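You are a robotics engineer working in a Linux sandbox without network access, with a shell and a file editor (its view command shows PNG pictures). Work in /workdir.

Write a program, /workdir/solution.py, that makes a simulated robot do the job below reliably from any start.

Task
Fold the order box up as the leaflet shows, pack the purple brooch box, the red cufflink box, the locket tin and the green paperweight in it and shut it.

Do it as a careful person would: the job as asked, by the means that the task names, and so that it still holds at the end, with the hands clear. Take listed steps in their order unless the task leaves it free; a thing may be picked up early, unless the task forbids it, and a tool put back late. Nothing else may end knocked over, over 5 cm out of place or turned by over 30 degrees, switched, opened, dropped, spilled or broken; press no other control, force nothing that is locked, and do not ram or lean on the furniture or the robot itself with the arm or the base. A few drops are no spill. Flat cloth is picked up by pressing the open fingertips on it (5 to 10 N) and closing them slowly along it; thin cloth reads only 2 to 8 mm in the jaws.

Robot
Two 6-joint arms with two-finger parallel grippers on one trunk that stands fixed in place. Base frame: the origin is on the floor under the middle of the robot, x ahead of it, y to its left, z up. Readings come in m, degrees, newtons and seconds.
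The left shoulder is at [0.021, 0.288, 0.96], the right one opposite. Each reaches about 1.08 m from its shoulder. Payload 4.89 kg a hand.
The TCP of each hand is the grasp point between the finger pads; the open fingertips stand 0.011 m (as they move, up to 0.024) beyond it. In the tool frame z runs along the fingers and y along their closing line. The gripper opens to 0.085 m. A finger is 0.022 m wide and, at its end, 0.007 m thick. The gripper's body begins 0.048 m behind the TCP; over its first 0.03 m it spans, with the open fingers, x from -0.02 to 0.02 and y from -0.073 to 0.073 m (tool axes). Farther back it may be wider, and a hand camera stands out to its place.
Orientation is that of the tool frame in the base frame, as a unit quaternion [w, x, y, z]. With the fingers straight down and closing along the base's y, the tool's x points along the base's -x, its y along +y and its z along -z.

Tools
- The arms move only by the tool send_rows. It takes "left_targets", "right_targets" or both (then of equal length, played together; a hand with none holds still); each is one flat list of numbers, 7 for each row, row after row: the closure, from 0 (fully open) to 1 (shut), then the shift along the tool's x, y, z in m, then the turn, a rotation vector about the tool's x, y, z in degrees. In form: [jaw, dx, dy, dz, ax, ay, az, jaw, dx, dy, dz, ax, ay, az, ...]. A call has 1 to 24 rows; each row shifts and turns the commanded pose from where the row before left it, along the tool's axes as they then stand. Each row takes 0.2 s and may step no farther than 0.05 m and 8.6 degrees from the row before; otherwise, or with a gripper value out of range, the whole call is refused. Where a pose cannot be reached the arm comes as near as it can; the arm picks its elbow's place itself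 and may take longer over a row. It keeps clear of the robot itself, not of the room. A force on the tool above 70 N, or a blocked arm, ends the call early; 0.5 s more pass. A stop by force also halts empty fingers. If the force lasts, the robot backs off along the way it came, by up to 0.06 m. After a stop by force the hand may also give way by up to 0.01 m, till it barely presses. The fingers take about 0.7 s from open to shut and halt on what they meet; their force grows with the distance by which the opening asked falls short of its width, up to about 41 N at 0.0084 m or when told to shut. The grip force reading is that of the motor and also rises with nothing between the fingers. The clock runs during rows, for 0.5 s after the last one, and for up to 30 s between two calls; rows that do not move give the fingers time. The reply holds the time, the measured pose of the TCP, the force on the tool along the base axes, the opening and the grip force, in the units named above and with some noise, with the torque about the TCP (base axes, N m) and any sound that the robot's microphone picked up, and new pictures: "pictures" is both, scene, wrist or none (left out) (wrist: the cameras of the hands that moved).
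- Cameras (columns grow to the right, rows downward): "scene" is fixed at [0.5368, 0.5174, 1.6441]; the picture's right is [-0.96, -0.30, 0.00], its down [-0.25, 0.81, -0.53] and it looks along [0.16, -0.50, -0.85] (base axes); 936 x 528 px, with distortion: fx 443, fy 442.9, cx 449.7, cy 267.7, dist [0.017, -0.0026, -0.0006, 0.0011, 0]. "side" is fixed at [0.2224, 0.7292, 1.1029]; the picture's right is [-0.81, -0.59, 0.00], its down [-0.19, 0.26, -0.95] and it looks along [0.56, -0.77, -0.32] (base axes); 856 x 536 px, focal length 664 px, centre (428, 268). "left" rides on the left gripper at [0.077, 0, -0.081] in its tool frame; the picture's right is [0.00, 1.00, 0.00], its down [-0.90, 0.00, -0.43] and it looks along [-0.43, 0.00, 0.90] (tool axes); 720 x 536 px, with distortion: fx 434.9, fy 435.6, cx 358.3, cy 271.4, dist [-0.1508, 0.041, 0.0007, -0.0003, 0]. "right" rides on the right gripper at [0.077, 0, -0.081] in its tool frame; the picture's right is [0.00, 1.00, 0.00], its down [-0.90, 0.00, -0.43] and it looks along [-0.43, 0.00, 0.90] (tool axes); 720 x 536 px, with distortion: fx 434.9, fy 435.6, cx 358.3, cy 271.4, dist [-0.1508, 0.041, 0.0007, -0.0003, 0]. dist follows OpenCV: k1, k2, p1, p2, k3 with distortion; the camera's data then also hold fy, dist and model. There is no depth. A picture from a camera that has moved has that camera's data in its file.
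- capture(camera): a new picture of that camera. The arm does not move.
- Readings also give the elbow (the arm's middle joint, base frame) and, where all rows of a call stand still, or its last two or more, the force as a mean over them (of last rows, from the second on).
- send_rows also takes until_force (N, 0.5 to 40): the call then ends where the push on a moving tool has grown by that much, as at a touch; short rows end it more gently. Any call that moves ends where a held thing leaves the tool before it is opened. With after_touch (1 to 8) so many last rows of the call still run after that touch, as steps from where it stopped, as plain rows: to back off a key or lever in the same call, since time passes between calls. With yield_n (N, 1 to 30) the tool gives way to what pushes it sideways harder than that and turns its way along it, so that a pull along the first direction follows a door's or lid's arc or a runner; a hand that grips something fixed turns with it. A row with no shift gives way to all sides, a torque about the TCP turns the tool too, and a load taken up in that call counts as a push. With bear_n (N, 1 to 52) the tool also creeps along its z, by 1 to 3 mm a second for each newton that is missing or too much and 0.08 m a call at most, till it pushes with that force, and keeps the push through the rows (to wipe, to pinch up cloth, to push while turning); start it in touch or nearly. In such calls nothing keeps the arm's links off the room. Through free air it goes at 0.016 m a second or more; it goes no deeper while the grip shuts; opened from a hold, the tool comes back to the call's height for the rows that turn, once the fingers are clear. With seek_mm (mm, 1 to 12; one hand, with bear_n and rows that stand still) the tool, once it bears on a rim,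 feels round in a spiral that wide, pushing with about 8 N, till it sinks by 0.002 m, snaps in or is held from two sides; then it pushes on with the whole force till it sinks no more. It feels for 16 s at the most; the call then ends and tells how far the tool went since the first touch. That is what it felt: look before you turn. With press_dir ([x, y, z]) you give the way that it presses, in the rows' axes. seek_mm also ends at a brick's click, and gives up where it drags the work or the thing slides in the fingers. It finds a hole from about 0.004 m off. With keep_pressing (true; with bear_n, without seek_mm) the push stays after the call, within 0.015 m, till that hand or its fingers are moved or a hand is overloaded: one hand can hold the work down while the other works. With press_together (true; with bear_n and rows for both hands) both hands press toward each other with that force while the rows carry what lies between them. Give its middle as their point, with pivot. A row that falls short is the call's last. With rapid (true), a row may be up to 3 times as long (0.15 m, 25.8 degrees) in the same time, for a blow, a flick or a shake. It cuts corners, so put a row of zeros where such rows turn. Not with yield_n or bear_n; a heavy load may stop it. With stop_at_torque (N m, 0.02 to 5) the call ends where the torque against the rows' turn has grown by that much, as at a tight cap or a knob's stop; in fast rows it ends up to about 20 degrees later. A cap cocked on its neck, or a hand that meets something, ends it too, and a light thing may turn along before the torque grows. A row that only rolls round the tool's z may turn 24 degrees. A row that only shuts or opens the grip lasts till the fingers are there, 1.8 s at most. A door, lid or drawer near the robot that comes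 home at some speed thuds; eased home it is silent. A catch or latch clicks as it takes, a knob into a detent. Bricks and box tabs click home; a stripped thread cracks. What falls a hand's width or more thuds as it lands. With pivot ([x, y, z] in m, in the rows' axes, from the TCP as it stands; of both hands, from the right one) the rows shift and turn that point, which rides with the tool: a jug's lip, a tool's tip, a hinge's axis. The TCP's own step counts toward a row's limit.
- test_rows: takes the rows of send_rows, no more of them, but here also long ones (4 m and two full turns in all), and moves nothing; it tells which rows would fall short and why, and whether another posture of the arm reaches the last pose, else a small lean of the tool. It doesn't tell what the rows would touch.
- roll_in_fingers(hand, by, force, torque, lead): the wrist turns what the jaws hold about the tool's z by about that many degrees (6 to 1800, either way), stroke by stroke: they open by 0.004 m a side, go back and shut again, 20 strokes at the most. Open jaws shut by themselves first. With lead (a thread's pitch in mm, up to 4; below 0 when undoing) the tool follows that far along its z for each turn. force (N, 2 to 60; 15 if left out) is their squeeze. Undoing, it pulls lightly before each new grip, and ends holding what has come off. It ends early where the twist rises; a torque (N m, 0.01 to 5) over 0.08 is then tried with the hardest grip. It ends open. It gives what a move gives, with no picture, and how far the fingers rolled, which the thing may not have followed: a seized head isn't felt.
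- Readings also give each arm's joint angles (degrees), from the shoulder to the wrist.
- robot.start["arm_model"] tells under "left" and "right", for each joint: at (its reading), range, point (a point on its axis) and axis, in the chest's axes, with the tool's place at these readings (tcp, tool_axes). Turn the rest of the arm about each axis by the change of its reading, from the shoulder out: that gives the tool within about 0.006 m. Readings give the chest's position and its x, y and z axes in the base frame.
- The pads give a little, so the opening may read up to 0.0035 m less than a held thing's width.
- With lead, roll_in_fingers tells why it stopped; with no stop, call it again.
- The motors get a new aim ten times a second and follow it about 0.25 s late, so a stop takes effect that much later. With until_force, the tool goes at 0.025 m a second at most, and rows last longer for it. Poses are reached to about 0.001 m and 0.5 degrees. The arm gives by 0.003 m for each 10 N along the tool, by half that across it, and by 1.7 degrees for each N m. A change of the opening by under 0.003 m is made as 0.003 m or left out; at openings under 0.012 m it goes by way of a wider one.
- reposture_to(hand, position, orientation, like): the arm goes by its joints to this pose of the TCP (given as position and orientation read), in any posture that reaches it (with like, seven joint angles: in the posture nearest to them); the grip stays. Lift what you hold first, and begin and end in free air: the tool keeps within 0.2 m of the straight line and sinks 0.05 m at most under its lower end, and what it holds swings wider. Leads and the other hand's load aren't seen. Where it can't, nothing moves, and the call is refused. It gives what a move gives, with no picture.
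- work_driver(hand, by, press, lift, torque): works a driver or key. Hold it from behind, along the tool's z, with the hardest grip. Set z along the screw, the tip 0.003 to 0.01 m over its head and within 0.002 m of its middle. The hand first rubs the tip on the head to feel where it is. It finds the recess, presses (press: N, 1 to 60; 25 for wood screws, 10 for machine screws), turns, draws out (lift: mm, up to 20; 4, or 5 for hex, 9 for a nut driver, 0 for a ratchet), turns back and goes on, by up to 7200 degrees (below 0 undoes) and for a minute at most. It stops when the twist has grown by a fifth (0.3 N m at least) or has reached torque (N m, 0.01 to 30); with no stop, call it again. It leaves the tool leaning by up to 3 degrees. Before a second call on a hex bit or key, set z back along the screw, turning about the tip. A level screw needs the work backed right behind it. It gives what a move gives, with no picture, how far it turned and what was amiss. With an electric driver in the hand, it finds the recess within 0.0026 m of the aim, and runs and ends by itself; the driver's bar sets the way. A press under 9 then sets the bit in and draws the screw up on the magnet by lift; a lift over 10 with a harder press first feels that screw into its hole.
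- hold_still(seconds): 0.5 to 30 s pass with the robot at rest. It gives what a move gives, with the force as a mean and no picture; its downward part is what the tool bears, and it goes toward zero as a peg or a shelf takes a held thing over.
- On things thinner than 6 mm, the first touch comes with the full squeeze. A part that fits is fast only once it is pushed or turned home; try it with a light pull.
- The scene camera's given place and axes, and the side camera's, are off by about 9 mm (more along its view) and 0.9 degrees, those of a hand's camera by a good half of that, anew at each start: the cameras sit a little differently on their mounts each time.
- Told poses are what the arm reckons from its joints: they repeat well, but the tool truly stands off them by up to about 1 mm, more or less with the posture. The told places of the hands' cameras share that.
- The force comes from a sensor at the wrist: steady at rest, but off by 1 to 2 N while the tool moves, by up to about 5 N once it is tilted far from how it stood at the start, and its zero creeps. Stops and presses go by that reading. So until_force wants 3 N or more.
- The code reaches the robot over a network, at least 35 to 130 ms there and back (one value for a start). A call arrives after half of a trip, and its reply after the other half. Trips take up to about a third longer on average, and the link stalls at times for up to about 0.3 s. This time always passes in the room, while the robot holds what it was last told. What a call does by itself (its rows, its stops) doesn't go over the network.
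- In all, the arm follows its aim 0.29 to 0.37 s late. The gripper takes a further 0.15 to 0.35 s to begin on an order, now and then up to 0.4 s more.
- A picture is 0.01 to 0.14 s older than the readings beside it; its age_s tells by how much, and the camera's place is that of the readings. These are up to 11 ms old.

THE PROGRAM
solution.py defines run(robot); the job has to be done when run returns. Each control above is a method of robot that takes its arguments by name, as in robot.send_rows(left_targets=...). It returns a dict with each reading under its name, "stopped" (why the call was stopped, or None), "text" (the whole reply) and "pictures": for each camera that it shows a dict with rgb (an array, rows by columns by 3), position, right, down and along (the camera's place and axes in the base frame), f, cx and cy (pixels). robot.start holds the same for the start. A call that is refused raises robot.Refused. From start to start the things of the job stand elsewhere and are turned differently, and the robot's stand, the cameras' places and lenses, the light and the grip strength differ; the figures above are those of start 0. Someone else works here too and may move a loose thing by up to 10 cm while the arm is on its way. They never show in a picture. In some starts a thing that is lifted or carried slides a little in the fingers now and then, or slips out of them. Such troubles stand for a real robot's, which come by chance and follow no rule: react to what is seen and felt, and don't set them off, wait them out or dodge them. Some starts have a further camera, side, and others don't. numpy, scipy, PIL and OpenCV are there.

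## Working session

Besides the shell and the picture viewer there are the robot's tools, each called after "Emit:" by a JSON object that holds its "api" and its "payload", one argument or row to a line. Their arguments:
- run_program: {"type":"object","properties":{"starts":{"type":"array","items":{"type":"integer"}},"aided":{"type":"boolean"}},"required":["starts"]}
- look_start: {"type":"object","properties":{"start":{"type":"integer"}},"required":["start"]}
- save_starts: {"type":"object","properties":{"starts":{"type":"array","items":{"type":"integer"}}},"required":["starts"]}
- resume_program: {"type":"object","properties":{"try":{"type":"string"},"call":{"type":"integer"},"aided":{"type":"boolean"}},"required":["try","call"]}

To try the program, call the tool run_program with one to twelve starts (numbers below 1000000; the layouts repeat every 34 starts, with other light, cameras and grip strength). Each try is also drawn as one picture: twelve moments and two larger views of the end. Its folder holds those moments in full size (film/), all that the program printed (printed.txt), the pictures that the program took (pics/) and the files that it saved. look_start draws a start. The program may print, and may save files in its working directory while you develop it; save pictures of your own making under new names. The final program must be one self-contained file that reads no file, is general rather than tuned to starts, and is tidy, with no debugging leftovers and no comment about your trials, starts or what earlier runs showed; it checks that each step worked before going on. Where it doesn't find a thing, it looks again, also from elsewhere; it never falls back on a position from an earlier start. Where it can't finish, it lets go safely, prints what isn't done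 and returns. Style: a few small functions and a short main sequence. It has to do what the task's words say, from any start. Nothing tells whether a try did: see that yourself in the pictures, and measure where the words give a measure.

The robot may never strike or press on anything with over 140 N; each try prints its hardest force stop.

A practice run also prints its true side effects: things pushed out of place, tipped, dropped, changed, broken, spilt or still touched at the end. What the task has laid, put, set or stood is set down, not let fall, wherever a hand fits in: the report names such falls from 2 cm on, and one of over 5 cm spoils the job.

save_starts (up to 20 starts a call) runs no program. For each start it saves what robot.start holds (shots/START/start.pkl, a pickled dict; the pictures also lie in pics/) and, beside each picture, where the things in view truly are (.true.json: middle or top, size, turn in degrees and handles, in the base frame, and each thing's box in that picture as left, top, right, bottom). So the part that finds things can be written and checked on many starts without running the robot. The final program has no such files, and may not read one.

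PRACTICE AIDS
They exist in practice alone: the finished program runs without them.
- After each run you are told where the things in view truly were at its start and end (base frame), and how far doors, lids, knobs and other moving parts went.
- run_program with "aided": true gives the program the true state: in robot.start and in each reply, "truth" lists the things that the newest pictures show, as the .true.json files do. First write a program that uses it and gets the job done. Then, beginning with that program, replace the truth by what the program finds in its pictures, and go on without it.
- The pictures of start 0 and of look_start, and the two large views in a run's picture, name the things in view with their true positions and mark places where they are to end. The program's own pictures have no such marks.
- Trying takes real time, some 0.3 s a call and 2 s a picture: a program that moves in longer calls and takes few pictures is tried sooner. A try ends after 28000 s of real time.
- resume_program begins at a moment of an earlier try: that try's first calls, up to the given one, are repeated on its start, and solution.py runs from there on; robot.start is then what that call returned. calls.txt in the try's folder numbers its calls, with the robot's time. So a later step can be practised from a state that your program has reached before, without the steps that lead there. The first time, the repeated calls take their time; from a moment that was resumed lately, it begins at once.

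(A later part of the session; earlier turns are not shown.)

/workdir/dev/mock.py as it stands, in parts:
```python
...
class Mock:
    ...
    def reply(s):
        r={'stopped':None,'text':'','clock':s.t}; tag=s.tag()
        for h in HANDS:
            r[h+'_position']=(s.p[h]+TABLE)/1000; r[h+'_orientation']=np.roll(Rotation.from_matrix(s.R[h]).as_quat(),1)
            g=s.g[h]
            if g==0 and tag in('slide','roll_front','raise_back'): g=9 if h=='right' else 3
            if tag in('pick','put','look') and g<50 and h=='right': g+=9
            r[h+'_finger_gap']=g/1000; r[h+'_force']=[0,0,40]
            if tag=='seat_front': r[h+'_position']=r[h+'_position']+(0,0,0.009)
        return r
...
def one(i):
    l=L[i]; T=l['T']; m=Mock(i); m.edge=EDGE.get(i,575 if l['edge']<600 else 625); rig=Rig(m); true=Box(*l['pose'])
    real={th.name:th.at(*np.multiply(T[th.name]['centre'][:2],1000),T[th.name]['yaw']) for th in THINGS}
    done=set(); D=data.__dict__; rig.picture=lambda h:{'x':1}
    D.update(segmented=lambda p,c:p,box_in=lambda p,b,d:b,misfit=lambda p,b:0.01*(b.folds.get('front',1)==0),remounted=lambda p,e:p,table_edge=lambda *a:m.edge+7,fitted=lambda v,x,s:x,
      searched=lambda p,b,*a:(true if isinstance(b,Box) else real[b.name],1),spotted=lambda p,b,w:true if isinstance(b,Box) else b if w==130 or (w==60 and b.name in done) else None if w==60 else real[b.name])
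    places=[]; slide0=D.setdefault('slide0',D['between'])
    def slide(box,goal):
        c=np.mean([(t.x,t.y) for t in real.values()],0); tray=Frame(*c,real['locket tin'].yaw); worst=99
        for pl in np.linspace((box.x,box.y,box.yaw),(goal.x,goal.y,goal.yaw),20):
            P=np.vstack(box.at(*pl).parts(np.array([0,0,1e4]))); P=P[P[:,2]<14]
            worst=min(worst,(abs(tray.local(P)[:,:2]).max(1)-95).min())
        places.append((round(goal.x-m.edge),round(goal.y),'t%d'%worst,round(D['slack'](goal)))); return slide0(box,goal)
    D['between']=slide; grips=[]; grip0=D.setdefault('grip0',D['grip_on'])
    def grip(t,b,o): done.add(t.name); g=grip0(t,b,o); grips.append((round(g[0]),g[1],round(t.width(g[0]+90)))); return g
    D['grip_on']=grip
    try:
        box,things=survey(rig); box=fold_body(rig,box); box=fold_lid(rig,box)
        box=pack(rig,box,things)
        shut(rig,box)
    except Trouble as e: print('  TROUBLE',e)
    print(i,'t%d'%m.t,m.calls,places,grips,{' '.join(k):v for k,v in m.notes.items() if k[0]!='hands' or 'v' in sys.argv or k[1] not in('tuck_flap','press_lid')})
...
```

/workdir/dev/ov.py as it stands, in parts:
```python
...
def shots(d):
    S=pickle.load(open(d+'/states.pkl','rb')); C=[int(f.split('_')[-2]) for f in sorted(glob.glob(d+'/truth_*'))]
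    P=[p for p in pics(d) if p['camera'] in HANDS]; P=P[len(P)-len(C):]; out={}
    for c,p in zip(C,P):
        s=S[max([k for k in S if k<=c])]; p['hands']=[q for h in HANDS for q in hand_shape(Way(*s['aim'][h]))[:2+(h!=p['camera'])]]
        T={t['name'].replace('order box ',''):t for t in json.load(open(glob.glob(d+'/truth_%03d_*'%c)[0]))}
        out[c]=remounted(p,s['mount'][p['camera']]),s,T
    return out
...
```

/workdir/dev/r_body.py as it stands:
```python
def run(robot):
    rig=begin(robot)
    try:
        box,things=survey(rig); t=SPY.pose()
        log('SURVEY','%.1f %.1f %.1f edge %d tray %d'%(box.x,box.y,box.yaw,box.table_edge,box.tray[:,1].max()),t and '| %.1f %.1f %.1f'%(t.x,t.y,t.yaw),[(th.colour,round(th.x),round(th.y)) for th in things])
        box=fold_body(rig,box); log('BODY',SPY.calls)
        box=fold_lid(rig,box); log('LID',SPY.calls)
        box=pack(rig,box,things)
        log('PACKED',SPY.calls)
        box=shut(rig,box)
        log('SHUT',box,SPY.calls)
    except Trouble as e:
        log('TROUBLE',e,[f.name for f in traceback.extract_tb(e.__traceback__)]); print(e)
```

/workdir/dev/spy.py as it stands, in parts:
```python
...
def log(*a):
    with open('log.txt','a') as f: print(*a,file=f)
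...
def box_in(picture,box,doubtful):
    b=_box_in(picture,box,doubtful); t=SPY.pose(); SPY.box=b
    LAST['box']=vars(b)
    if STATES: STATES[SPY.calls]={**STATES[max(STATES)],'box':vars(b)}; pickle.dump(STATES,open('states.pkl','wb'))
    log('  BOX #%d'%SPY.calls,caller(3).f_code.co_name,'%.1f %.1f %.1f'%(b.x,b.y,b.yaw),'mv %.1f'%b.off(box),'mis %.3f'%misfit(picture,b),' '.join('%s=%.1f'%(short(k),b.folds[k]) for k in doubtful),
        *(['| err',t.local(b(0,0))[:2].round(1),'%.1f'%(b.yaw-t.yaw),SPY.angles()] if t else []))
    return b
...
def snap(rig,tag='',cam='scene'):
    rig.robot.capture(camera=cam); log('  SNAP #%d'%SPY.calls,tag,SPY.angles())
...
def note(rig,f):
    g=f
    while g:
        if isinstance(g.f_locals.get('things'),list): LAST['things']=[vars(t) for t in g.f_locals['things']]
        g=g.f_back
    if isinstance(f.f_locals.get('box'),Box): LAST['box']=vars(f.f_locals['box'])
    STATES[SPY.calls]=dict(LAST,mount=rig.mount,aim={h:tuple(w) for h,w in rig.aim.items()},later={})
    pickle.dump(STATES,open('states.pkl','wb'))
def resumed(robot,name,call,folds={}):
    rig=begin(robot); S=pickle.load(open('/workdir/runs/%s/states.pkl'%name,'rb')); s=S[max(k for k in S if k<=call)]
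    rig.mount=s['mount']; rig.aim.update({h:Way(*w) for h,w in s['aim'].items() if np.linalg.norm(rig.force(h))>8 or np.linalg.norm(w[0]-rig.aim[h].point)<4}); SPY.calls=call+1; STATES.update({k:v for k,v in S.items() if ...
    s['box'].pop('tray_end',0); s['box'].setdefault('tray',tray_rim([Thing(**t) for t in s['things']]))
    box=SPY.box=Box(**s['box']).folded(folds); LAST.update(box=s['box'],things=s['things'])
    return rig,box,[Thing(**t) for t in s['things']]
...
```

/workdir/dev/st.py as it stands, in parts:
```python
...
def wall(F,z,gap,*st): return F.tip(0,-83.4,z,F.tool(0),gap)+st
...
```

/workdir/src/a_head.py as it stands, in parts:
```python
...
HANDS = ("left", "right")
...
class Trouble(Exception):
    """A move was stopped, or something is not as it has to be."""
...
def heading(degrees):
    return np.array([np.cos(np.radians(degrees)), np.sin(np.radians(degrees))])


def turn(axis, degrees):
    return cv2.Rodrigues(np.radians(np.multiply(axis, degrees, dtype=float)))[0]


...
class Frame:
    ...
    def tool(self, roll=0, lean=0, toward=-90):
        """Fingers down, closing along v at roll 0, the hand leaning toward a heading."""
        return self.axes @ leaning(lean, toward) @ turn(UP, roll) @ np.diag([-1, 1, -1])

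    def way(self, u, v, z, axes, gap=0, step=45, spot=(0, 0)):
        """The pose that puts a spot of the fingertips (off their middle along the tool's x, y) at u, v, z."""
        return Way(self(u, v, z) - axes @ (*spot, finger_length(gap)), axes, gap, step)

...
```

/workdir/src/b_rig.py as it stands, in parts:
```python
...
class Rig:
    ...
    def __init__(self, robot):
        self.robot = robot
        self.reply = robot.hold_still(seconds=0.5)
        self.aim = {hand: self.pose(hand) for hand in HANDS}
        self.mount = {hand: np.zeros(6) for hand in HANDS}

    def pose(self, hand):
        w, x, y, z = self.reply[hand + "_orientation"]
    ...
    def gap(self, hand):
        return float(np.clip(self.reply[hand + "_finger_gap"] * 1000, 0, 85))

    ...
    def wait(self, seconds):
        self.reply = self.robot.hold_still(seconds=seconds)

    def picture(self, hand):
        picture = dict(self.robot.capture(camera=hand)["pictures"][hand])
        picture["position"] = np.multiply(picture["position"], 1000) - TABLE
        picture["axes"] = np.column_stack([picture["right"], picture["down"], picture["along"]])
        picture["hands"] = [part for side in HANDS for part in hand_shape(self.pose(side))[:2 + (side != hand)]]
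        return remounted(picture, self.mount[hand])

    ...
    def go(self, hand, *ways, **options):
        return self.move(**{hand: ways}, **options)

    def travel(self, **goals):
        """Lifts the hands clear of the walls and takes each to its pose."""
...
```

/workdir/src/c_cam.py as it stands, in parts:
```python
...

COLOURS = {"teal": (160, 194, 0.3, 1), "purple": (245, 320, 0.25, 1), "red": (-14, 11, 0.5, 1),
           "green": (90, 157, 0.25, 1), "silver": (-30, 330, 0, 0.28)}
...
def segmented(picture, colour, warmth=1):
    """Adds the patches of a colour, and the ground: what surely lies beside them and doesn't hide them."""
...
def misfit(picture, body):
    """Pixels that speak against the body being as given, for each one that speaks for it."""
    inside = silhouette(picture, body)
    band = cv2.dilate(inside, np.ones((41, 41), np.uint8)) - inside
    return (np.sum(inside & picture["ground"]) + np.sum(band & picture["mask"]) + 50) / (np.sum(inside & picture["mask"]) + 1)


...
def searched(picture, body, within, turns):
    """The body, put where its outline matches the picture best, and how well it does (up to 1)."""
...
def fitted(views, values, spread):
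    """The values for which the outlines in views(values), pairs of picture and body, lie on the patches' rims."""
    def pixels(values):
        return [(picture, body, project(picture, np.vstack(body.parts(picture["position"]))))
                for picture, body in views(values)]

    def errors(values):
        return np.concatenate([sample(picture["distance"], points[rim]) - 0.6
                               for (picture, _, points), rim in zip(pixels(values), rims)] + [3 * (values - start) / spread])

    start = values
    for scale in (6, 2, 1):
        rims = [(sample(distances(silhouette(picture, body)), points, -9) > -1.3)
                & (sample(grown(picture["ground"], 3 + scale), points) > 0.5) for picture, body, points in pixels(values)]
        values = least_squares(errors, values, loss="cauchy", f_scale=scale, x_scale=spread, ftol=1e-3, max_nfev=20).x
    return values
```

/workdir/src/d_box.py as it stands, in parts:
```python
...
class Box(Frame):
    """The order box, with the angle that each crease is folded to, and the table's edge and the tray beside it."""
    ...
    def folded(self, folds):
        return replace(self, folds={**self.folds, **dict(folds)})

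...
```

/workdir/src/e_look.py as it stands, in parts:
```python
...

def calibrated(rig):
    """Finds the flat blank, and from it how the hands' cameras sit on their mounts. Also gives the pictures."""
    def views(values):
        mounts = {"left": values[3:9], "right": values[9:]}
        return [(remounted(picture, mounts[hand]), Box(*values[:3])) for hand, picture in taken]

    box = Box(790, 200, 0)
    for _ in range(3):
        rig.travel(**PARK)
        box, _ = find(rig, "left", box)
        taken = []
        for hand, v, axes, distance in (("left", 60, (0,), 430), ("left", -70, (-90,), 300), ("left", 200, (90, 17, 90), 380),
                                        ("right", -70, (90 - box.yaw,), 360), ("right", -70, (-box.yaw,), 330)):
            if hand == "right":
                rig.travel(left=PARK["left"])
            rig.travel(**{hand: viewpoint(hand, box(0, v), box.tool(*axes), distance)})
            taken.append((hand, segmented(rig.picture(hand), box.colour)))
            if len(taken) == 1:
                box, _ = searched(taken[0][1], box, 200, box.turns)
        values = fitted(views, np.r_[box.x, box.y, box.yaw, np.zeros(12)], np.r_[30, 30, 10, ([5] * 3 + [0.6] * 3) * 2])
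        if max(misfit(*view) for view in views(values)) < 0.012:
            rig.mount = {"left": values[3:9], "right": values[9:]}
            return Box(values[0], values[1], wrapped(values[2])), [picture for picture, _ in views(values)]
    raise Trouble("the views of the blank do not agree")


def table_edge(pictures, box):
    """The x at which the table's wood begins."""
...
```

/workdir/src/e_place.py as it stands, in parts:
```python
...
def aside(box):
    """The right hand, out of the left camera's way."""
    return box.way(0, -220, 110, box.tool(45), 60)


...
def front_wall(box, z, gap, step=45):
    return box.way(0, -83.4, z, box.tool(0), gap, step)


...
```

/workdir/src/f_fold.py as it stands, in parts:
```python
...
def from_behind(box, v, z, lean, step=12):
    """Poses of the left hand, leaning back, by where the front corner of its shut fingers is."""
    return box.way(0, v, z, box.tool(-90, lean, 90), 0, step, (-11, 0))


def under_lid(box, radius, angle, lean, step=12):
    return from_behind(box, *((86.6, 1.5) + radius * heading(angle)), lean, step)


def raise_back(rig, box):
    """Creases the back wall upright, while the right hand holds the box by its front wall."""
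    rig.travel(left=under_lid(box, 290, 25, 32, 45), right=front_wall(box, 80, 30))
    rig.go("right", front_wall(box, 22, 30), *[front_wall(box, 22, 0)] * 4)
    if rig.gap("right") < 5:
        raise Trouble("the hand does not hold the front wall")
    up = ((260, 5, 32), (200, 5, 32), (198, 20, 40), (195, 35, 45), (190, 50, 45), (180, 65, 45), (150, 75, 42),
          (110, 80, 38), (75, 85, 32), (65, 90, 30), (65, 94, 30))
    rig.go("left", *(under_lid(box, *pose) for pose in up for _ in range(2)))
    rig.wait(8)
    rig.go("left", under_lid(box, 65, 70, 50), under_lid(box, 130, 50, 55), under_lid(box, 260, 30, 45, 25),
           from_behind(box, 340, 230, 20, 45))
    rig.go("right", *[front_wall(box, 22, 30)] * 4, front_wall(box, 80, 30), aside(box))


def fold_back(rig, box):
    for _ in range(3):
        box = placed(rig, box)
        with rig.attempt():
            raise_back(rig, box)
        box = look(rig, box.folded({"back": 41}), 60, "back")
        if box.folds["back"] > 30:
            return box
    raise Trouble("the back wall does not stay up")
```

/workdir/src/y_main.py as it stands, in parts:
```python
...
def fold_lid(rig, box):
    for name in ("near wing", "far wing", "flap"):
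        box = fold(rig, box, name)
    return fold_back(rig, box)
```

```bash
cd /workdir; cat > /tmp/ed.py <<'E'
def sub(f,*pairs):
    s=open('/workdir/'+f).read()
    for a,b in pairs:
        assert s.count(a)==1,(f,a,s.count(a)); s=s.replace(a,b)
    open('/workdir/'+f,'w').write(s)
E
python3 - <<'E'
exec(open('/tmp/ed.py').read())
sub('src/b_rig.py',('''        self.mount = {hand: np.zeros(6) for hand in HANDS}
''','''        self.mount = {hand: np.zeros(6) for hand in HANDS}
        self.gain = {hand: np.ones(3, np.float32) for hand in HANDS}
'''),('''        picture["position"] = np.multiply''','''        picture["rgb"] = picture["rgb"] * self.gain[hand]
        picture["position"] = np.multiply'''))
sub('src/c_cam.py',('''COLOURS = {"teal": (160, 194, 0.3, 1)''','''CARD = np.float32([0.5, 1, 1.04])
COLOURS = {"teal": (158, 200, 0.3, 1)'''),
('''values = least_squares(errors, values, loss="cauchy", f_scale=scale, x_scale=spread, ftol=1e-3, max_nfev=20).x''',
 '''values = least_squares(errors, values, bounds=(start - 4 * spread, start + 4 * spread), loss="cauchy", f_scale=scale,
                               x_scale=spread, ftol=1e-3, max_nfev=20).x'''))
sub('src/e_look.py',('''def calibrated(rig):''','''def balanced(rig, hand):
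    """A picture of the blank. The camera's colour cast is taken out of it and of later ones, by the card's colour."""
    picture = segmented(rig.picture(hand), "teal")
    if picture["mask"].mean() > 0.05:
        card = np.median(picture["rgb"][picture["mask"] > 0], 0)
        rig.gain[hand] *= CARD * card[1] / card
        picture["rgb"] *= CARD * card[1] / card
    return segmented(picture, "teal")


def calibrated(rig):'''),("segmented(rig.picture(hand), box.colour)))\n","balanced(rig, hand)))\n"))
s=open('src/f_fold.py').read(); a=s.index('def raise_back'); b=s.index('def fold_back')
s=s[:a]+'''def by_wing(box, angle, gap, above=0):
    """Poses of the left hand at the near wing, with back wall and lid lifted by this angle."""
    v, z = (86.6, 1.5) + 148 * heading(angle) + (15 + above) * heading(angle + 90)
    return box.way(-90 - 26 * heading(box.folds["near wing"])[0], v, z, box.tool(-90, 35 - angle, 90), gap, 20)


def lift_lid(rig, box):
    """Lifts the lid by a wing, far enough for it to stay off the table."""
    rig.go("left", by_wing(box, 0, 30), *[by_wing(box, 0, 0)] * 4)
    if rig.gap("left") < 1:
        raise Trouble("the hand does not hold the wing")
    rig.go("left", *(by_wing(box, angle, 0) for angle in range(2, 65, 3)))
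    rig.wait(2)
    rig.go("left", *(by_wing(box, angle, 0) for angle in range(60, 19, -5)), *[by_wing(box, 20, 30)] * 4, by_wing(box, 20, 30, 90))


def raise_back(rig, box):
    """Creases the back wall upright, while the right hand holds the box by its front wall."""
    rig.travel(left=by_wing(box, 0, 30, 70)._replace(step=45), right=front_wall(box, 80, 30))
    rig.go("right", front_wall(box, 22, 30), *[front_wall(box, 22, 0)] * 4)
    if rig.gap("right") < 5:
        raise Trouble("the hand does not hold the front wall")
    lift_lid(rig, box)
    up = ((200, 5, 32), (198, 20, 40), (195, 35, 45), (190, 50, 45), (180, 65, 45), (150, 75, 42),
          (110, 80, 38), (75, 85, 32), (65, 90, 30), (65, 94, 30))
    rig.go("left", under_lid(box, 300, 31, 25, 45), under_lid(box, 260, 5, 32, 30),
           *(under_lid(box, *pose) for pose in up for _ in range(2)))
    rig.wait(8)
    rig.go("left", under_lid(box, 65, 70, 50), under_lid(box, 130, 50, 55), under_lid(box, 260, 30, 45, 25),
           from_behind(box, 340, 230, 20, 45))
    rig.go("right", *[front_wall(box, 22, 30)] * 4, front_wall(box, 80, 30), aside(box))


'''+s[b:]
open('src/f_fold.py','w').write(s)
sub('dev/spy.py',("STATES[SPY.calls]=dict(LAST,mount=rig.mount,","STATES[SPY.calls]=dict(LAST,mount=rig.mount,gain={h:g.copy() for h,g in rig.gain.items()},"),("    rig.mount=s['mount'];","    rig.gain.update(s.get('gain',{})); rig.mount=s['mount'];"))
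sub('dev/mock.py',("'raise_back')","'raise_back','lift_lid')"),("D.update(segmented","D.update(balanced=lambda r,h:{},segmented"))
sub('dev/ov.py',("        out[c]=remounted","        p['rgb']=np.clip(p['rgb']*s.get('gain',{}).get(p['camera'],1),0,255).astype(np.uint8); out[c]=remounted"))
open('dev/r_x.py','w').write('''_lift=lift_lid
def lift_lid(rig,box):
    _lift(rig,box); snap(rig)
def run(robot):
    rig,box,things=resumed(robot,'039_start45',128)
    try:
        box=fold_lid(rig,box); log('LID',SPY.calls)
    except Trouble as e:
        log('TROUBLE',e,[f.name for f in traceback.extract_tb(e.__traceback__)]); print(e)
''')
E
python3 dev/mock.py | cut -c1-250 | awk '{print $1,$2,$3, substr($0,index($0,"{"))}' | sort -k4 | uniq -c -f3
cat > /tmp/t.py <<'E'
import sys; sys.path.insert(0,'/workdir/dev')
from ov import *
class R: pass
for d in sorted(glob.glob('/workdir/runs/043*')):
    Z=shots(d); K=sorted(Z); r=R(); r.gain={h:np.ones(3,np.float32) for h in HANDS}; P=[]
    for c in K[1:6]:
        p=Z[c][0]; r.picture=lambda h:{**p,'rgb':p['rgb']*r.gain[h]}; P.append(balanced(r,p['camera']))
    b=Box(**Z[K[8]][1]['box']); b0=searched(P[0],b,200,b.turns)[0]
    print(d[-11:],table_edge(P,b0),{h:g.round(2) for h,g in r.gain.items()})
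    if '68' in d:
        for c,dd,f in((30,['near side'],{}),(50,['far side'],{}),(57,[],{}),(59,[],{}),(66,['far side','far back ear'],{})):
            p,s,T=Z[c]; bb=Box(**s['box']).folded({'near side':91}); bb=bb.folded({k:91 for k in dd}); q=segmented({**p,'rgb':p['rgb']*r.gain['left']},'teal'); g=box_in(q,bb,dd); print(c,'%.1f %.1f %.1f'%(g.x,g.y,g.yaw),misfit(q,g).round(3),[g.folds[k].round(1) for k in dd])
E
python3 /tmp/t.py; dev/mk r_x.py
```

```text
      1 23 t617 214 {'hands bend_in': (8, 8, 4), 'leaflet right pick': -3}
     32 0 t615 214 {'hands bend_in': (8, 8, 4)}
      1 2 t628 217 {'hands edge_grip': (14, 7, 9), 'hands bend_up': (14, 7, 9), 'hands bend_in': (8, 8, 4), 'leaflet right pick': -3}
043_start68 635.9428719649804 {'left': array([0.91, 1.  , 1.16], dtype=float32), 'right': array([0.82, 1.  , 1.2 ], dtype=float32)}
30 767.9 93.4 7.9 0.007 [np.float64(92.2)]
50 733.7 197.2 0.7 0.009 [np.float64(91.2)]
57 734.3 196.9 0.7 0.01 []
59 734.2 196.7 0.7 0.009 []
66 733.5 197.1 0.6 0.007 [np.float64(80.0), np.float64(92.5)]
043_start70 631.1869201488762 {'left': array([0.98, 1.  , 1.02], dtype=float32), 'right': array([0.97, 1.  , 1.04], dtype=float32)}
043_start80 587.2378790698433 {'left': array([1.03, 1.  , 1.  ], dtype=float32), 'right': array([1.04, 1.  , 0.97], dtype=float32)}
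043_start90 629.0539292362242 {'left': array([0.98, 1.  , 1.1 ], dtype=float32), 'right': array([0.91, 1.  , 1.12], dtype=float32)}
```

Emit:
{"api": "resume_program", "payload": {
  "try": "039_start45",
  "call": 128,
  "aided": true
}}

```text
start 45: the program ran to its end; ended at 505 s after 56 calls; force stops 0; side effects: none; picture: runs/044_start45/film.png
truly, at the start (base frame, m): order box middle [0.754, 0.038, 0.741], turned -7.0 degrees; purple brooch box middle [0.681, -0.35, 0.762], turned 50.0 degrees; order box inside top [0.754, 0.04, 0.743], turned -7.0 degrees; red cufflink box middle [0.808, -0.348, 0.762], turned 40.0 degrees; locket tin middle [0.743, -0.285, 0.761], turned 46.0 degrees; green paperweight middle [0.745, -0.412, 0.762], turned 46.0 degrees; order box left side middle [0.635, 0.052, 0.741], turned to 0.0 degrees (shut 90.0, open 0.0); order box left back ear middle [0.649, 0.162, 0.741], turned to 0.0 degrees (shut 90.0, open 0.0); order box left front ear middle [0.622, -0.059, 0.741], turned to -0.0 degrees (shut 90.0, open 0.0); brown project board middle [0.744, -0.349, 0.746], turned 46.0 degrees; order box left lid wing middle [0.672, 0.27, 0.741], turned to 0.0 degrees (shut 90.0, open 0.0); order box back wall middle [0.767, 0.149, 0.741], turned to -0.0 degrees (shut 90.0, open 0.0); order box front wall middle [0.741, -0.072, 0.741], turned to -0.0 degrees (shut 90.0, open 0.0); order box lid middle [0.779, 0.254, 0.741], turned to 0.0 degrees (shut 90.0, open 0.0); order box wall top middle [0.737, -0.1, 0.741], turned to -0.0 degrees (shut 90.0, open 0.0); order box inner wall middle [0.734, -0.127, 0.741], turned to -0.0 degrees (shut 90.0, open 0.0)
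truly, at the end (base frame, m): order box middle [0.694, 0.125, 0.741], turned 0.0 degrees; purple brooch box middle [0.681, -0.35, 0.762], turned 50.0 degrees; order box inside top [0.694, 0.127, 0.743], turned 0.0 degrees; red cufflink box middle [0.808, -0.348, 0.762], turned 40.0 degrees; locket tin middle [0.743, -0.285, 0.761], turned 46.0 degrees; green paperweight middle [0.745, -0.412, 0.762], turned 46.0 degrees; order box lid flap middle [0.695, 0.373, 0.899], turned to 51.4 degrees (shut 90.0, open 0.0); order box wall top middle [0.694, 0.042, 0.791], turned to 84.8 degrees (shut 90.0, open 0.0); order box lid middle [0.695, 0.311, 0.826], turned to -0.2 degrees (shut 90.0, open 0.0); order box front wall middle [0.694, 0.038, 0.766], turned to 89.4 degrees (shut 90.0, open 0.0); order box right lid wing middle [0.782, 0.302, 0.843], turned to 98.4 degrees (shut 90.0, open 0.0); order box inner wall middle [0.694, 0.046, 0.767], turned to 94.3 degrees (shut 90.0, open 0.0); order box left lid wing middle [0.605, 0.302, 0.843], turned to 90.8 degrees (shut 90.0, open 0.0); order box right front ear middle [0.759, 0.042, 0.765], turned to 89.6 degrees (shut 90.0, open 0.0); order box left front ear middle [0.63, 0.042, 0.765], turned to 89.6 degrees (shut 90.0, open 0.0); order box back wall middle [0.695, 0.231, 0.758], turned to 40.4 degrees (shut 90.0, open 0.0)
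truly, parts that move: order box left side turns from 90 (shut) to 0 (open) degrees: 0 at the start, 0 to 91.5 on the way, 91.4 at the end; order box left back ear turns from 90 (shut) to 0 (open) degrees: 0 at the start, 0 to 91.3 on the way, 91.2 at the end; order box left front ear turns from 90 (shut) to 0 (open) degrees: -0 at the start, -0 to 89.6 on the way, 89.6 at the end; order box left lid wing turns from 90 (shut) to 0 (open) degrees: 0 at the start, -0.3 to 163.7 on the way, 90.8 at the end; order box back wall turns from 90 (shut) to 0 (open) degrees: -0 at the start, -0.2 to 90.6 on the way, 40.4 at the end; order box front wall turns from 90 (shut) to 0 (open) degrees: -0 at the start, -0 to 90 on the way, 89.4 at the end; order box lid turns from 90 (shut) to 0 (open) degrees: 0 at the start, -0.8 to 7.7 on the way, -0.2 at the end; order box wall top turns from 90 (shut) to 0 (open) degrees: -0 at the start, -0 to 85.6 on the way, 84.8 at the end
```

```bash
cd /workdir; dev/lg 'raise_b|lift_|SNAP|fold_back|TROUB|LETGO' 190
```

```text
044_start45
 449.2 #170 raise_back l tip [-85.5 235.3 85.5] err [0.9 0.7 -1.] a0.1 F [0. -0.2 1.4] g30.4 
 449.2 #170 raise_back r tip [-0.1 -83.5 79.7] err [-0.1 -0.2 -0.3] a0.3 F [0.3 0.2 -0.6] g29.9 
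 452.1 #171 raise_back r tip [-0. -83.2 21.] err [-0. 0.1 -0.7] a0.1 F [0. -0.3 0.3] g9.6 
 455.5 #172 lift_lid l tip [-86.8 234.4 17.] err [-0.2 -0.1 0.7] a0.5 F [-2.1 1.5 1.] g3.2 
 460.4 #173 lift_lid l tip [-86.5 143.8 139.] err [0. 0.8 -0.2] a0.5 F [-2.9 4.5 0.4] g2.9 
 468.9 #175 lift_lid l tip [-87.3 189.4 151.6] err [-0.9 -0.4 0.8] a0.3 F [0.1 0.4 0.3] g29.9 
 SNAP #176 fbe=91.8 fs=91.4 fla=51.7 fro=89.5 inn=95.0 lid=-0.8 nbe=91.2 ns=91.4 nw=90.8 rim=85.5
 482.9 #179 raise_back l tip [-0. 93.4 62.4] err [-0.1 1.8 1.6] a0.2 F [-0.8 5.1 4.2] g0.0 
 495.8 #181 raise_back l tip [-0.7 350.8 227.7] err [-0.8 0.5 1.4] a0.5 F [-0.2 -0.1 0.4] g0.0 
 499.3 #182 raise_back r tip [0.1 -219.8 109.5] err [0.1 0.1 -0.6] a0.4 F [0.3 -0.2 -0.2] g60.3 
 BOX #184 fold_back 695.1 126.8 -0.5 mv 2.2 mis 0.009 bac=40.0 | err [0.8 1.4] -0.2 bac=40.4 ffe=89.6 fw=98.4 fla=51.4 fro=89.4 inn=94.3 nfe=89.6 nw=90.8 rim=84.8
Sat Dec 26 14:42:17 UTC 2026
```

```bash
cd /workdir; python3 - <<'E'
exec(open('/tmp/ed.py').read())
sub('src/f_fold.py',('''    """Poses of the left hand at the near wing, with back wall and lid lifted by this angle."""
    v, z = (86.6, 1.5) + 148 * heading(angle) + (15 + above) * heading(angle + 90)
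    return box.way(-90 - 26 * heading(box.folds["near wing"])[0], v, z, box.tool(-90, 35 - angle, 90), gap, 20)
''','''    """Poses of the left hand at the near wing, tilted in as that is, with back wall and lid lifted by this angle."""
    v, z = (86.6, 1.5) + 148 * heading(angle) + (15 + above) * heading(angle + 90)
    axes = turn(box.axes[:, 0], angle) @ turn(box.axes[:, 1], 8) @ box.tool(-90, 35, 90)
    return box.way(-88 + min(above, 30) / 7, v, z, axes, gap, 20)
'''))
E
python3 dev/mock.py | cut -c1-250 | awk '{print $1,$2,$3, substr($0,index($0,"{"))}' | sort -k4 | uniq -c -f3; dev/mk r_body.py
cat > dev/sm <<'E'
#!/bin/bash
# one line per run: fold results, attempts, end
cd /workdir/runs; n=${1:-$(ls -d * | tail -1 | cut -c1-3)}; for d in $n*; do echo -n "$d: "; python3 - $d <<'P'
import sys,re
out=[];worst=0;err=0
for l in open(sys.argv[1]+'/log.txt'):
    l=re.sub(' +',' ',l.strip())
    if l.startswith('SURVEY'): out.append(re.search('edge \d+',l).group(0))
    elif l.startswith('BOX'):
        w=l.split('|')[0].split(); worst=max(worst,float(w[9])); f=[x for x in w[10:]]
        e=re.search(r'err \[ ?(\S+) +(\S+) ?\]',l)
        if e: err=max(err,abs(float(e.group(1))),abs(float(e.group(2))))
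        if w[2]=='placed': out.append('@%s,%s'%(w[3].split('.')[0],w[4].split('.')[0]))
        if float(w[7])>15: out.append('MOVED%s(%s)'%(w[1],w[7]))
        if float(w[9])>.02: out.append('MIS%s(%s)'%(w[1],w[9]))
        out+=[re.sub(r'\.\d','',x) for x in f]
    elif l.startswith('THING') and 'close_look' in l: out.append(l.split()[3][0].upper()+('?' if 'None' in l.split('|')[0] else ''))
    elif l.startswith(('LETGO','TROUBLE')): out.append('<<'+l[:160]+'>>')
    elif l.startswith(('BODY','LID','PACKED')): out.append(l)
    elif l.startswith('SHUT'): out.append('SHUT')
print(' '.join(out),'| mis %.3f err %.1f'%(worst,err))
P
done; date
E
chmod +x dev/sm; dev/sm 043 | tail -2
```

```text
      1 23 t617 214 {'hands bend_in': (8, 8, 4), 'leaflet right pick': -3}
     32 0 t615 214 {'hands bend_in': (8, 8, 4)}
      1 2 t628 217 {'hands edge_grip': (14, 7, 9), 'hands bend_up': (14, 7, 9), 'hands bend_in': (8, 8, 4), 'leaflet right pick': -3}
043_start90: edge 631 @761,330 ns=92 @681,284 fs=90 fbe=92 fs=80 nbe=95 ns=82 fs=78 ffe=90 ns=80 nfe=92 ns=92 fs=91 fro=88 BODY 129 @681,185 nw=9 nw=96 fw=97 fla=50 bac=39 LID 200 P R S G PACKED 258 bac=86 lid=98 SHUT | mis 0.008 err 1.5
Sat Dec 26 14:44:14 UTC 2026<stdin>:5: SyntaxWarning: invalid escape sequence '\d'
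<stdin>:5: SyntaxWarning: invalid escape sequence '\d'
<stdin>:5: SyntaxWarning: invalid escape sequence '\d'
<stdin>:5: SyntaxWarning: invalid escape sequence '\d'
```

Emit:
{"api": "run_program", "payload": {
  "starts": [102,104,120,128],
  "aided": true
}}

```text
start 102: the program ran to its end; ended at 137 s after 67 calls; force stops 1, the hardest at 70 N; side effects: none; picture: runs/045_start102/film.png
truly, at the start (base frame, m): order box middle [0.765, 0.091, 0.741], turned 8.0 degrees; purple brooch box middle [0.797, -0.193, 0.762], turned -19.0 degrees; order box inside top [0.765, 0.093, 0.743], turned 8.0 degrees; red cufflink box middle [0.845, -0.311, 0.762], turned -29.0 degrees; locket tin middle [0.88, -0.229, 0.761], turned -23.0 degrees; green paperweight middle [0.762, -0.276, 0.762], turned -23.0 degrees; order box left back ear middle [0.631, 0.184, 0.741], turned to 0.0 degrees (shut 90.0, open 0.0); order box back wall middle [0.749, 0.201, 0.741], turned to -0.0 degrees (shut 90.0, open 0.0); order box left side middle [0.647, 0.074, 0.741], turned to 0.0 degrees (shut 90.0, open 0.0); order box left lid wing middle [0.625, 0.294, 0.741], turned to 0.0 degrees (shut 90.0, open 0.0); order box lid middle [0.734, 0.306, 0.741], turned to 0.0 degrees (shut 90.0, open 0.0); order box right back ear middle [0.867, 0.218, 0.741], turned to 0.0 degrees (shut 90.0, open 0.0); order box left front ear middle [0.663, -0.037, 0.741], turned to -0.0 degrees (shut 90.0, open 0.0); order box right lid wing middle [0.841, 0.325, 0.741], turned to 0.0 degrees (shut 90.0, open 0.0); order box lid flap middle [0.719, 0.407, 0.741], turned to 0.0 degrees (shut 90.0, open 0.0); order box right side middle [0.883, 0.108, 0.741], turned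 to 0.0 degrees (shut 90.0, open 0.0)
truly, at the end (base frame, m): order box middle [0.77, 0.091, 0.741], turned 7.0 degrees; purple brooch box middle [0.797, -0.193, 0.762], turned -19.0 degrees; order box inside top [0.77, 0.093, 0.743], turned 7.0 degrees; red cufflink box middle [0.845, -0.311, 0.762], turned -29.0 degrees; locket tin middle [0.88, -0.229, 0.761], turned -23.0 degrees; green paperweight middle [0.762, -0.276, 0.762], turned -23.0 degrees; order box inner wall middle [0.791, -0.074, 0.742], turned to -0.0 degrees (shut 90.0, open 0.0); order box wall top middle [0.788, -0.047, 0.742], turned to -0.0 degrees (shut 90.0, open 0.0); order box front wall middle [0.784, -0.019, 0.742], turned to 0.5 degrees (shut 90.0, open 0.0); brown project board middle [0.821, -0.252, 0.746], turned -23.0 degrees; order box right front ear middle [0.902, -0.005, 0.742], turned to 0.0 degrees (shut 90.0, open 0.0); order box left front ear middle [0.666, -0.036, 0.742], turned to 0.1 degrees (shut 90.0, open 0.0); order box back wall middle [0.756, 0.201, 0.742], turned to 0.0 degrees (shut 90.0, open 0.0); order box right side middle [0.888, 0.106, 0.742], turned to 0.1 degrees (shut 90.0, open 0.0); order box left side middle [0.652, 0.076, 0.742], turned to 0.0 degrees (shut 90.0, open 0.0); order box left back ear middle [0.638, 0.186, 0.742], turned to 0.3 degrees (shut 90.0, open 0.0)
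truly, parts that move: order box left back ear turns from 90 (shut) to 0 (open) degrees: 0 at the start, 0 to 0.3 on the way, 0.3 at the end; order box back wall turns from 90 (shut) to 0 (open) degrees: -0 at the start, -0 to 0.1 on the way, 0 at the end; order box left side turns from 90 (shut) to 0 (open) degrees: 0 at the start, 0 to 0 on the way, 0 at the end; order box left lid wing turns from 90 (shut) to 0 (open) degrees: 0 at the start, 0 to 0 on the way, 0 at the end; order box lid turns from 90 (shut) to 0 (open) degrees: 0 at the start, 0 to 0 on the way, -0 at the end; order box right back ear turns from 90 (shut) to 0 (open) degrees: 0 at the start, 0 to 0.2 on the way, 0.2 at the end; order box left front ear turns from 90 (shut) to 0 (open) degrees: -0 at the start, -0 to 0.1 on the way, 0.1 at the end; order box right lid wing turns from 90 (shut) to 0 (open) degrees: 0 at the start, 0 to 0 on the way, 0 at the end
An attempt ended early: stopped in row 3 (right hand): the force on the tool passed its limit at 70 N (the readings are from after the stop); the commanded pose is now the measured one
the box does not follow the hand

start 104: the program ran to its end; ended at 833 s after 361 calls; force stops 0; side effects: none; picture: runs/045_start104/film.png
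truly, at the start (base frame, m): order box middle [0.798, 0.184, 0.741], turned 36.0 degrees; purple brooch box middle [0.911, -0.248, 0.762], turned 162.0 degrees; order box inside top [0.797, 0.185, 0.743], turned 36.0 degrees; red cufflink box middle [0.861, -0.131, 0.762], turned 152.0 degrees; locket tin middle [0.828, -0.215, 0.761], turned 158.0 degrees; green paperweight middle [0.945, -0.165, 0.762], turned 158.0 degrees; order box left back ear middle [0.637, 0.203, 0.741], turned to 0.0 degrees (shut 90.0, open 0.0); order box left lid wing middle [0.58, 0.297, 0.741], turned to 0.0 degrees (shut 90.0, open 0.0); order box back wall middle [0.733, 0.274, 0.741], turned to -0.0 degrees (shut 90.0, open 0.0); order box left side middle [0.702, 0.113, 0.741], turned to 0.0 degrees (shut 90.0, open 0.0); order box lid middle [0.67, 0.359, 0.741], turned to -0.0 degrees (shut 90.0, open 0.0); order box lid flap middle [0.61, 0.441, 0.741], turned to 0.0 degrees (shut 90.0, open 0.0); order box right back ear middle [0.829, 0.344, 0.741], turned to 0.0 degrees (shut 90.0, open 0.0); order box right lid wing middle [0.756, 0.426, 0.741], turned to 0.0 degrees (shut 90.0, open 0.0); order box left front ear middle [0.769, 0.023, 0.741], turned to -0.0 degrees (shut 90.0, open 0.0); brown project board middle [0.886, -0.19, 0.746], turned 158.0 degrees
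truly, at the end (base frame, m): order box middle [0.745, 0.041, 0.741], turned 0.0 degrees; purple brooch box middle [0.713, 0.077, 0.753], turned 180.0 degrees; order box inside top [0.745, 0.043, 0.743], turned 0.0 degrees; red cufflink box middle [0.712, 0.016, 0.753], turned -90.0 degrees; locket tin middle [0.781, 0.015, 0.752], turned -175.0 degrees; green paperweight middle [0.779, 0.076, 0.753], turned 171.0 degrees; order box lid flap middle [0.746, 0.29, 0.897], turned to 50.9 degrees (shut 90.0, open 0.0); order box wall top middle [0.745, -0.043, 0.791], turned to 86.0 degrees (shut 90.0, open 0.0); order box lid middle [0.745, 0.228, 0.825], turned to -0.4 degrees (shut 90.0, open 0.0); order box front wall middle [0.745, -0.046, 0.766], turned to 89.4 degrees (shut 90.0, open 0.0); order box left lid wing middle [0.658, 0.219, 0.842], turned to 97.3 degrees (shut 90.0, open 0.0); order box right lid wing middle [0.833, 0.218, 0.842], turned to 97.4 degrees (shut 90.0, open 0.0); order box inner wall middle [0.745, -0.039, 0.767], turned to 93.1 degrees (shut 90.0, open 0.0); order box left front ear middle [0.68, -0.042, 0.765], turned to 89.6 degrees (shut 90.0, open 0.0); order box right front ear middle [0.81, -0.043, 0.766], turned to 89.6 degrees (shut 90.0, open 0.0); brown project board middle [0.886, -0.19, 0.746], turned 158.0 degrees
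truly, parts that move: order box left back ear turns from 90 (shut) to 0 (open) degrees: 0 at the start, -63.5 to 161.1 on the way, 90.9 at the end; order box left lid wing turns from 90 (shut) to 0 (open) degrees: 0 at the start, -0.2 to 163.5 on the way, 97.3 at the end; order box back wall turns from 90 (shut) to 0 (open) degrees: -0 at the start, -0.2 to 90.6 on the way, 40.1 at the end; order box left side turns from 90 (shut) to 0 (open) degrees: 0 at the start, 0 to 156.2 on the way, 91.1 at the end; order box lid turns from 90 (shut) to 0 (open) degrees: -0 at the start, -0.7 to 7.8 on the way, -0.4 at the end; order box lid flap turns from 90 (shut) to 0 (open) degrees: 0 at the start, 0 to 96.4 on the way, 50.9 at the end; order box right back ear turns from 90 (shut) to 0 (open) degrees: 0 at the start, -67 to 162.4 on the way, 91.7 at the end; order box right lid wing turns from 90 (shut) to 0 (open) degrees: 0 at the start, 0 to 163.7 on the way, 97.4 at the end
the red cufflink box does not get into the box

start 120: the program ran to its end; ended at 140 s after 55 calls; force stops 0; side effects: none; picture: runs/045_start120/film.png
truly, at the start (base frame, m): order box middle [0.779, 0.373, 0.741], turned -4.0 degrees; purple brooch box middle [0.745, -0.195, 0.762], turned 113.0 degrees; order box inside top [0.779, 0.375, 0.743], turned -4.0 degrees; red cufflink box middle [0.802, -0.081, 0.762], turned 103.0 degrees; locket tin middle [0.716, -0.11, 0.761], turned 109.0 degrees; green paperweight middle [0.83, -0.166, 0.762], turned 109.0 degrees; order box left side middle [0.66, 0.381, 0.741], turned to 0.0 degrees (shut 90.0, open 0.0); order box left front ear middle [0.653, 0.268, 0.741], turned to -0.0 degrees (shut 90.0,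 open 0.0); order box left back ear middle [0.667, 0.491, 0.741], turned to 0.0 degrees (shut 90.0, open 0.0); order box front wall middle [0.772, 0.262, 0.741], turned to -0.0 degrees (shut 90.0, open 0.0); order box wall top middle [0.77, 0.234, 0.741], turned to -0.0 degrees (shut 90.0, open 0.0); order box inner wall middle [0.769, 0.207, 0.741], turned to -0.0 degrees (shut 90.0, open 0.0); order box back wall middle [0.786, 0.484, 0.741], turned to -0.0 degrees (shut 90.0, open 0.0); order box left lid wing middle [0.684, 0.6, 0.741], turned to 0.0 degrees (shut 90.0, open 0.0); brown project board middle [0.773, -0.138, 0.746], turned 109.0 degrees; order box right side middle [0.898, 0.366, 0.741], turned to 0.0 degrees (shut 90.0, open 0.0)
truly, at the end (base frame, m): order box middle [0.741, 0.215, 0.742], turned 0.0 degrees; purple brooch box middle [0.745, -0.195, 0.762], turned 113.0 degrees; order box inside top [0.741, 0.216, 0.743], turned 0.0 degrees; red cufflink box middle [0.802, -0.081, 0.762], turned 103.0 degrees; locket tin middle [0.716, -0.11, 0.761], turned 109.0 degrees; green paperweight middle [0.83, -0.166, 0.762], turned 109.0 degrees; brown project board middle [0.773, -0.138, 0.746], turned 109.0 degrees; order box left side middle [0.647, 0.214, 0.766], turned to 89.6 degrees (shut 90.0, open 0.0); order box left front ear middle [0.631, 0.107, 0.766], turned to -33.3 degrees (shut 90.0, open 0.0); order box left back ear middle [0.631, 0.32, 0.766], turned to -33.3 degrees (shut 90.0, open 0.0); order box front wall middle [0.742, 0.103, 0.742], turned to 0.2 degrees (shut 90.0, open 0.0); order box wall top middle [0.742, 0.076, 0.742], turned to -0.0 degrees (shut 90.0, open 0.0); order box back wall middle [0.741, 0.326, 0.742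], turned to -0.3 degrees (shut 90.0, open 0.0); order box right side middle [0.861, 0.215, 0.742], turned to 0.6 degrees (shut 90.0, open 0.0); order box inner wall middle [0.742, 0.048, 0.742], turned to -0.0 degrees (shut 90.0, open 0.0); order box right front ear middle [0.861, 0.103, 0.742], turned to 0.3 degrees (shut 90.0, open 0.0)
truly, parts that move: order box left side turns from 90 (shut) to 0 (open) degrees: 0 at the start, -0.1 to 155.6 on the way, 89.6 at the end; order box left front ear turns from 90 (shut) to 0 (open) degrees: -0 at the start, -61.8 to 0.3 on the way, -33.3 at the end; order box left back ear turns from 90 (shut) to 0 (open) degrees: 0 at the start, -61.7 to 0.5 on the way, -33.3 at the end; order box front wall turns from 90 (shut) to 0 (open) degrees: -0 at the start, -0 to 0.2 on the way, 0.2 at the end; order box wall top turns from 90 (shut) to 0 (open) degrees: -0 at the start, -0 to -0 on the way, -0 at the end; order box inner wall turns from 90 (shut) to 0 (open) degrees: -0 at the start, -0 to -0 on the way, -0 at the end; order box back wall turns from 90 (shut) to 0 (open) degrees: -0 at the start, -0.4 to 0.1 on the way, -0.3 at the end; order box left lid wing turns from 90 (shut) to 0 (open) degrees: 0 at the start, 0 to 0 on the way, 0 at the end
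the box does not look as it should

start 128: the program ran to its end; ended at 681 s after 267 calls; force stops 0; side effects: none; picture: runs/045_start128/film.png
truly, at the start (base frame, m): order box middle [0.725, 0.084, 0.741], turned 14.0 degrees; purple brooch box middle [0.823, -0.158, 0.762], turned -55.0 degrees; order box inside top [0.724, 0.086, 0.743], turned 14.0 degrees; red cufflink box middle [0.792, -0.281, 0.762], turned -65.0 degrees; locket tin middle [0.869, -0.235, 0.761], turned -59.0 degrees; green paperweight middle [0.746, -0.204, 0.762], turned -59.0 degrees; order box left back ear middle [0.582, 0.162, 0.741], turned to 0.0 degrees (shut 90.0, open 0.0); order box left lid wing middle [0.564, 0.27, 0.741], turned to 0.0 degrees (shut 90.0, open 0.0); order box back wall middle [0.697, 0.192, 0.741], turned to -0.0 degrees (shut 90.0, open 0.0); order box lid middle [0.671, 0.294, 0.741], turned to -0.0 degrees (shut 90.0, open 0.0); order box left side middle [0.609, 0.054, 0.741], turned to 0.0 degrees (shut 90.0, open 0.0); order box lid flap middle [0.646, 0.393, 0.741], turned to 0.0 degrees (shut 90.0, open 0.0); order box right lid wing middle [0.776, 0.325, 0.741], turned to 0.0 degrees (shut 90.0, open 0.0); order box right back ear middle [0.813, 0.221, 0.741], turned to 0.0 degrees (shut 90.0, open 0.0); order box left front ear middle [0.637, -0.055, 0.741], turned to -0.0 degrees (shut 90.0, open 0.0); order box right side middle [0.84, 0.113, 0.741], turned to 0.0 degrees (shut 90.0, open 0.0)
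truly, at the end (base frame, m): order box middle [0.695, 0.115, 0.741], turned 0.0 degrees; purple brooch box middle [0.662, 0.15, 0.753], turned 1.0 degrees; order box inside top [0.695, 0.116, 0.743], turned 0.0 degrees; red cufflink box middle [0.662, 0.086, 0.753], turned -90.0 degrees; locket tin middle [0.73, 0.087, 0.752], turned -43.0 degrees; green paperweight middle [0.727, 0.148, 0.753], turned -44.0 degrees; order box left lid wing middle [0.608, 0.118, 0.771], turned to 97.3 degrees (shut 90.0, open 0.0); order box left side middle [0.601, 0.114, 0.766], turned to 90.8 degrees (shut 90.0, open 0.0); order box left back ear middle [0.628, 0.198, 0.766], turned to 89.5 degrees (shut 90.0, open 0.0); order box left front ear middle [0.631, 0.031, 0.766], turned to 89.6 degrees (shut 90.0, open 0.0); order box lid middle [0.695, 0.122, 0.79], turned to 92.8 degrees (shut 90.0, open 0.0); order box wall top middle [0.696, 0.031, 0.791], turned to 84.5 degrees (shut 90.0, open 0.0); order box lid flap middle [0.696, 0.039, 0.77], turned to 86.9 degrees (shut 90.0, open 0.0); order box inner wall middle [0.696, 0.035, 0.767], turned to 94.7 degrees (shut 90.0, open 0.0); order box back wall middle [0.695, 0.202, 0.766], turned to 87.5 degrees (shut 90.0, open 0.0); order box front wall middle [0.696, 0.028, 0.766], turned to 89.4 degrees (shut 90.0, open 0.0)
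truly, parts that move: order box left back ear turns from 90 (shut) to 0 (open) degrees: 0 at the start, -65.1 to 163 on the way, 89.5 at the end; order box left lid wing turns from 90 (shut) to 0 (open) degrees: 0 at the start, -0.2 to 164 on the way, 97.3 at the end; order box back wall turns from 90 (shut) to 0 (open) degrees: -0 at the start, -0.2 to 90.6 on the way, 87.5 at the end; order box lid turns from 90 (shut) to 0 (open) degrees: -0 at the start, -1.3 to 92.8 on the way, 92.8 at the end; order box left side turns from 90 (shut) to 0 (open) degrees: 0 at the start, 0 to 156.7 on the way, 90.8 at the end; order box lid flap turns from 90 (shut) to 0 (open) degrees: 0 at the start, 0 to 99.3 on the way, 86.9 at the end; order box right lid wing turns from 90 (shut) to 0 (open) degrees: 0 at the start, 0 to 163 on the way, 96.8 at the end; order box right back ear turns from 90 (shut) to 0 (open) degrees: 0 at the start, -64.8 to 160.2 on the way, 89.5 at the end
```

```bash
cd /workdir; dev/sm
```

```text
045_start102: edge 633 <<LETGO Trouble('stopped in row 3 (right hand): the force on the tool passed its limit at 70 N (the readings are from after the stop); the commanded pose is now t>> ns=25 @769,91 @769,90 @769,91 @769,91 @769,91 @769,90 <<TROUBLE the box does not follow the hand ['run', 'fold_body', 'fold', 'pinned', 'placed']>> | mis 0.015 err 0.4
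045_start104: edge 635 @754,138 ns=92 @737,194 fs=91 fs=81 fbe=98 ns=81 nbe=96 fs=79 ffe=90 ns=80 nfe=90 ns=92 fs=90 fro=86 BODY 131 @745,41 nw=98 fw=97 fla=50 bac=40 LID 193 P R S R R R P P R R G R <<TROUBLE the red cufflink box does not get into the box ['run', 'pack']>> | mis 0.008 err 2.3
045_start120: edge 631 @754,265 MOVED#22(15.2) ns=129 @741,215 MIS#44(0.033) @741,215 MIS#44(0.033) @741,215 MIS#49(0.033) @741,215 MIS#49(0.033) @741,215 MIS#53(0.033) @741,215 MIS#53(0.033) <<TROUBLE the box does not look as it should ['run', 'fold_body', 'fold', 'pinned', 'placed', 'look']>> | mis 0.033 err 1.3
045_start128: edge 584 MIS#29(0.034) ns=131 ns=93 @693,114 fs=91 fs=81 fbe=100 nbe=100 ns=81 fs=79 ffe=89 nfe=90 ns=80 ns=90 fs=91 fro=87 BODY 127 nw=98 fw=97 fla=51 bac=40 LID 180 P R S G G PACKED 247 bac=87 lid=92 SHUT | mis 0.034 err 1.9
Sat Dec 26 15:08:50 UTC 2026<stdin>:5: SyntaxWarning: invalid escape sequence '\d'
<stdin>:5: SyntaxWarning: invalid escape sequence '\d'
<stdin>:5: SyntaxWarning: invalid escape sequence '\d'
<stdin>:5: SyntaxWarning: invalid escape sequence '\d'
```

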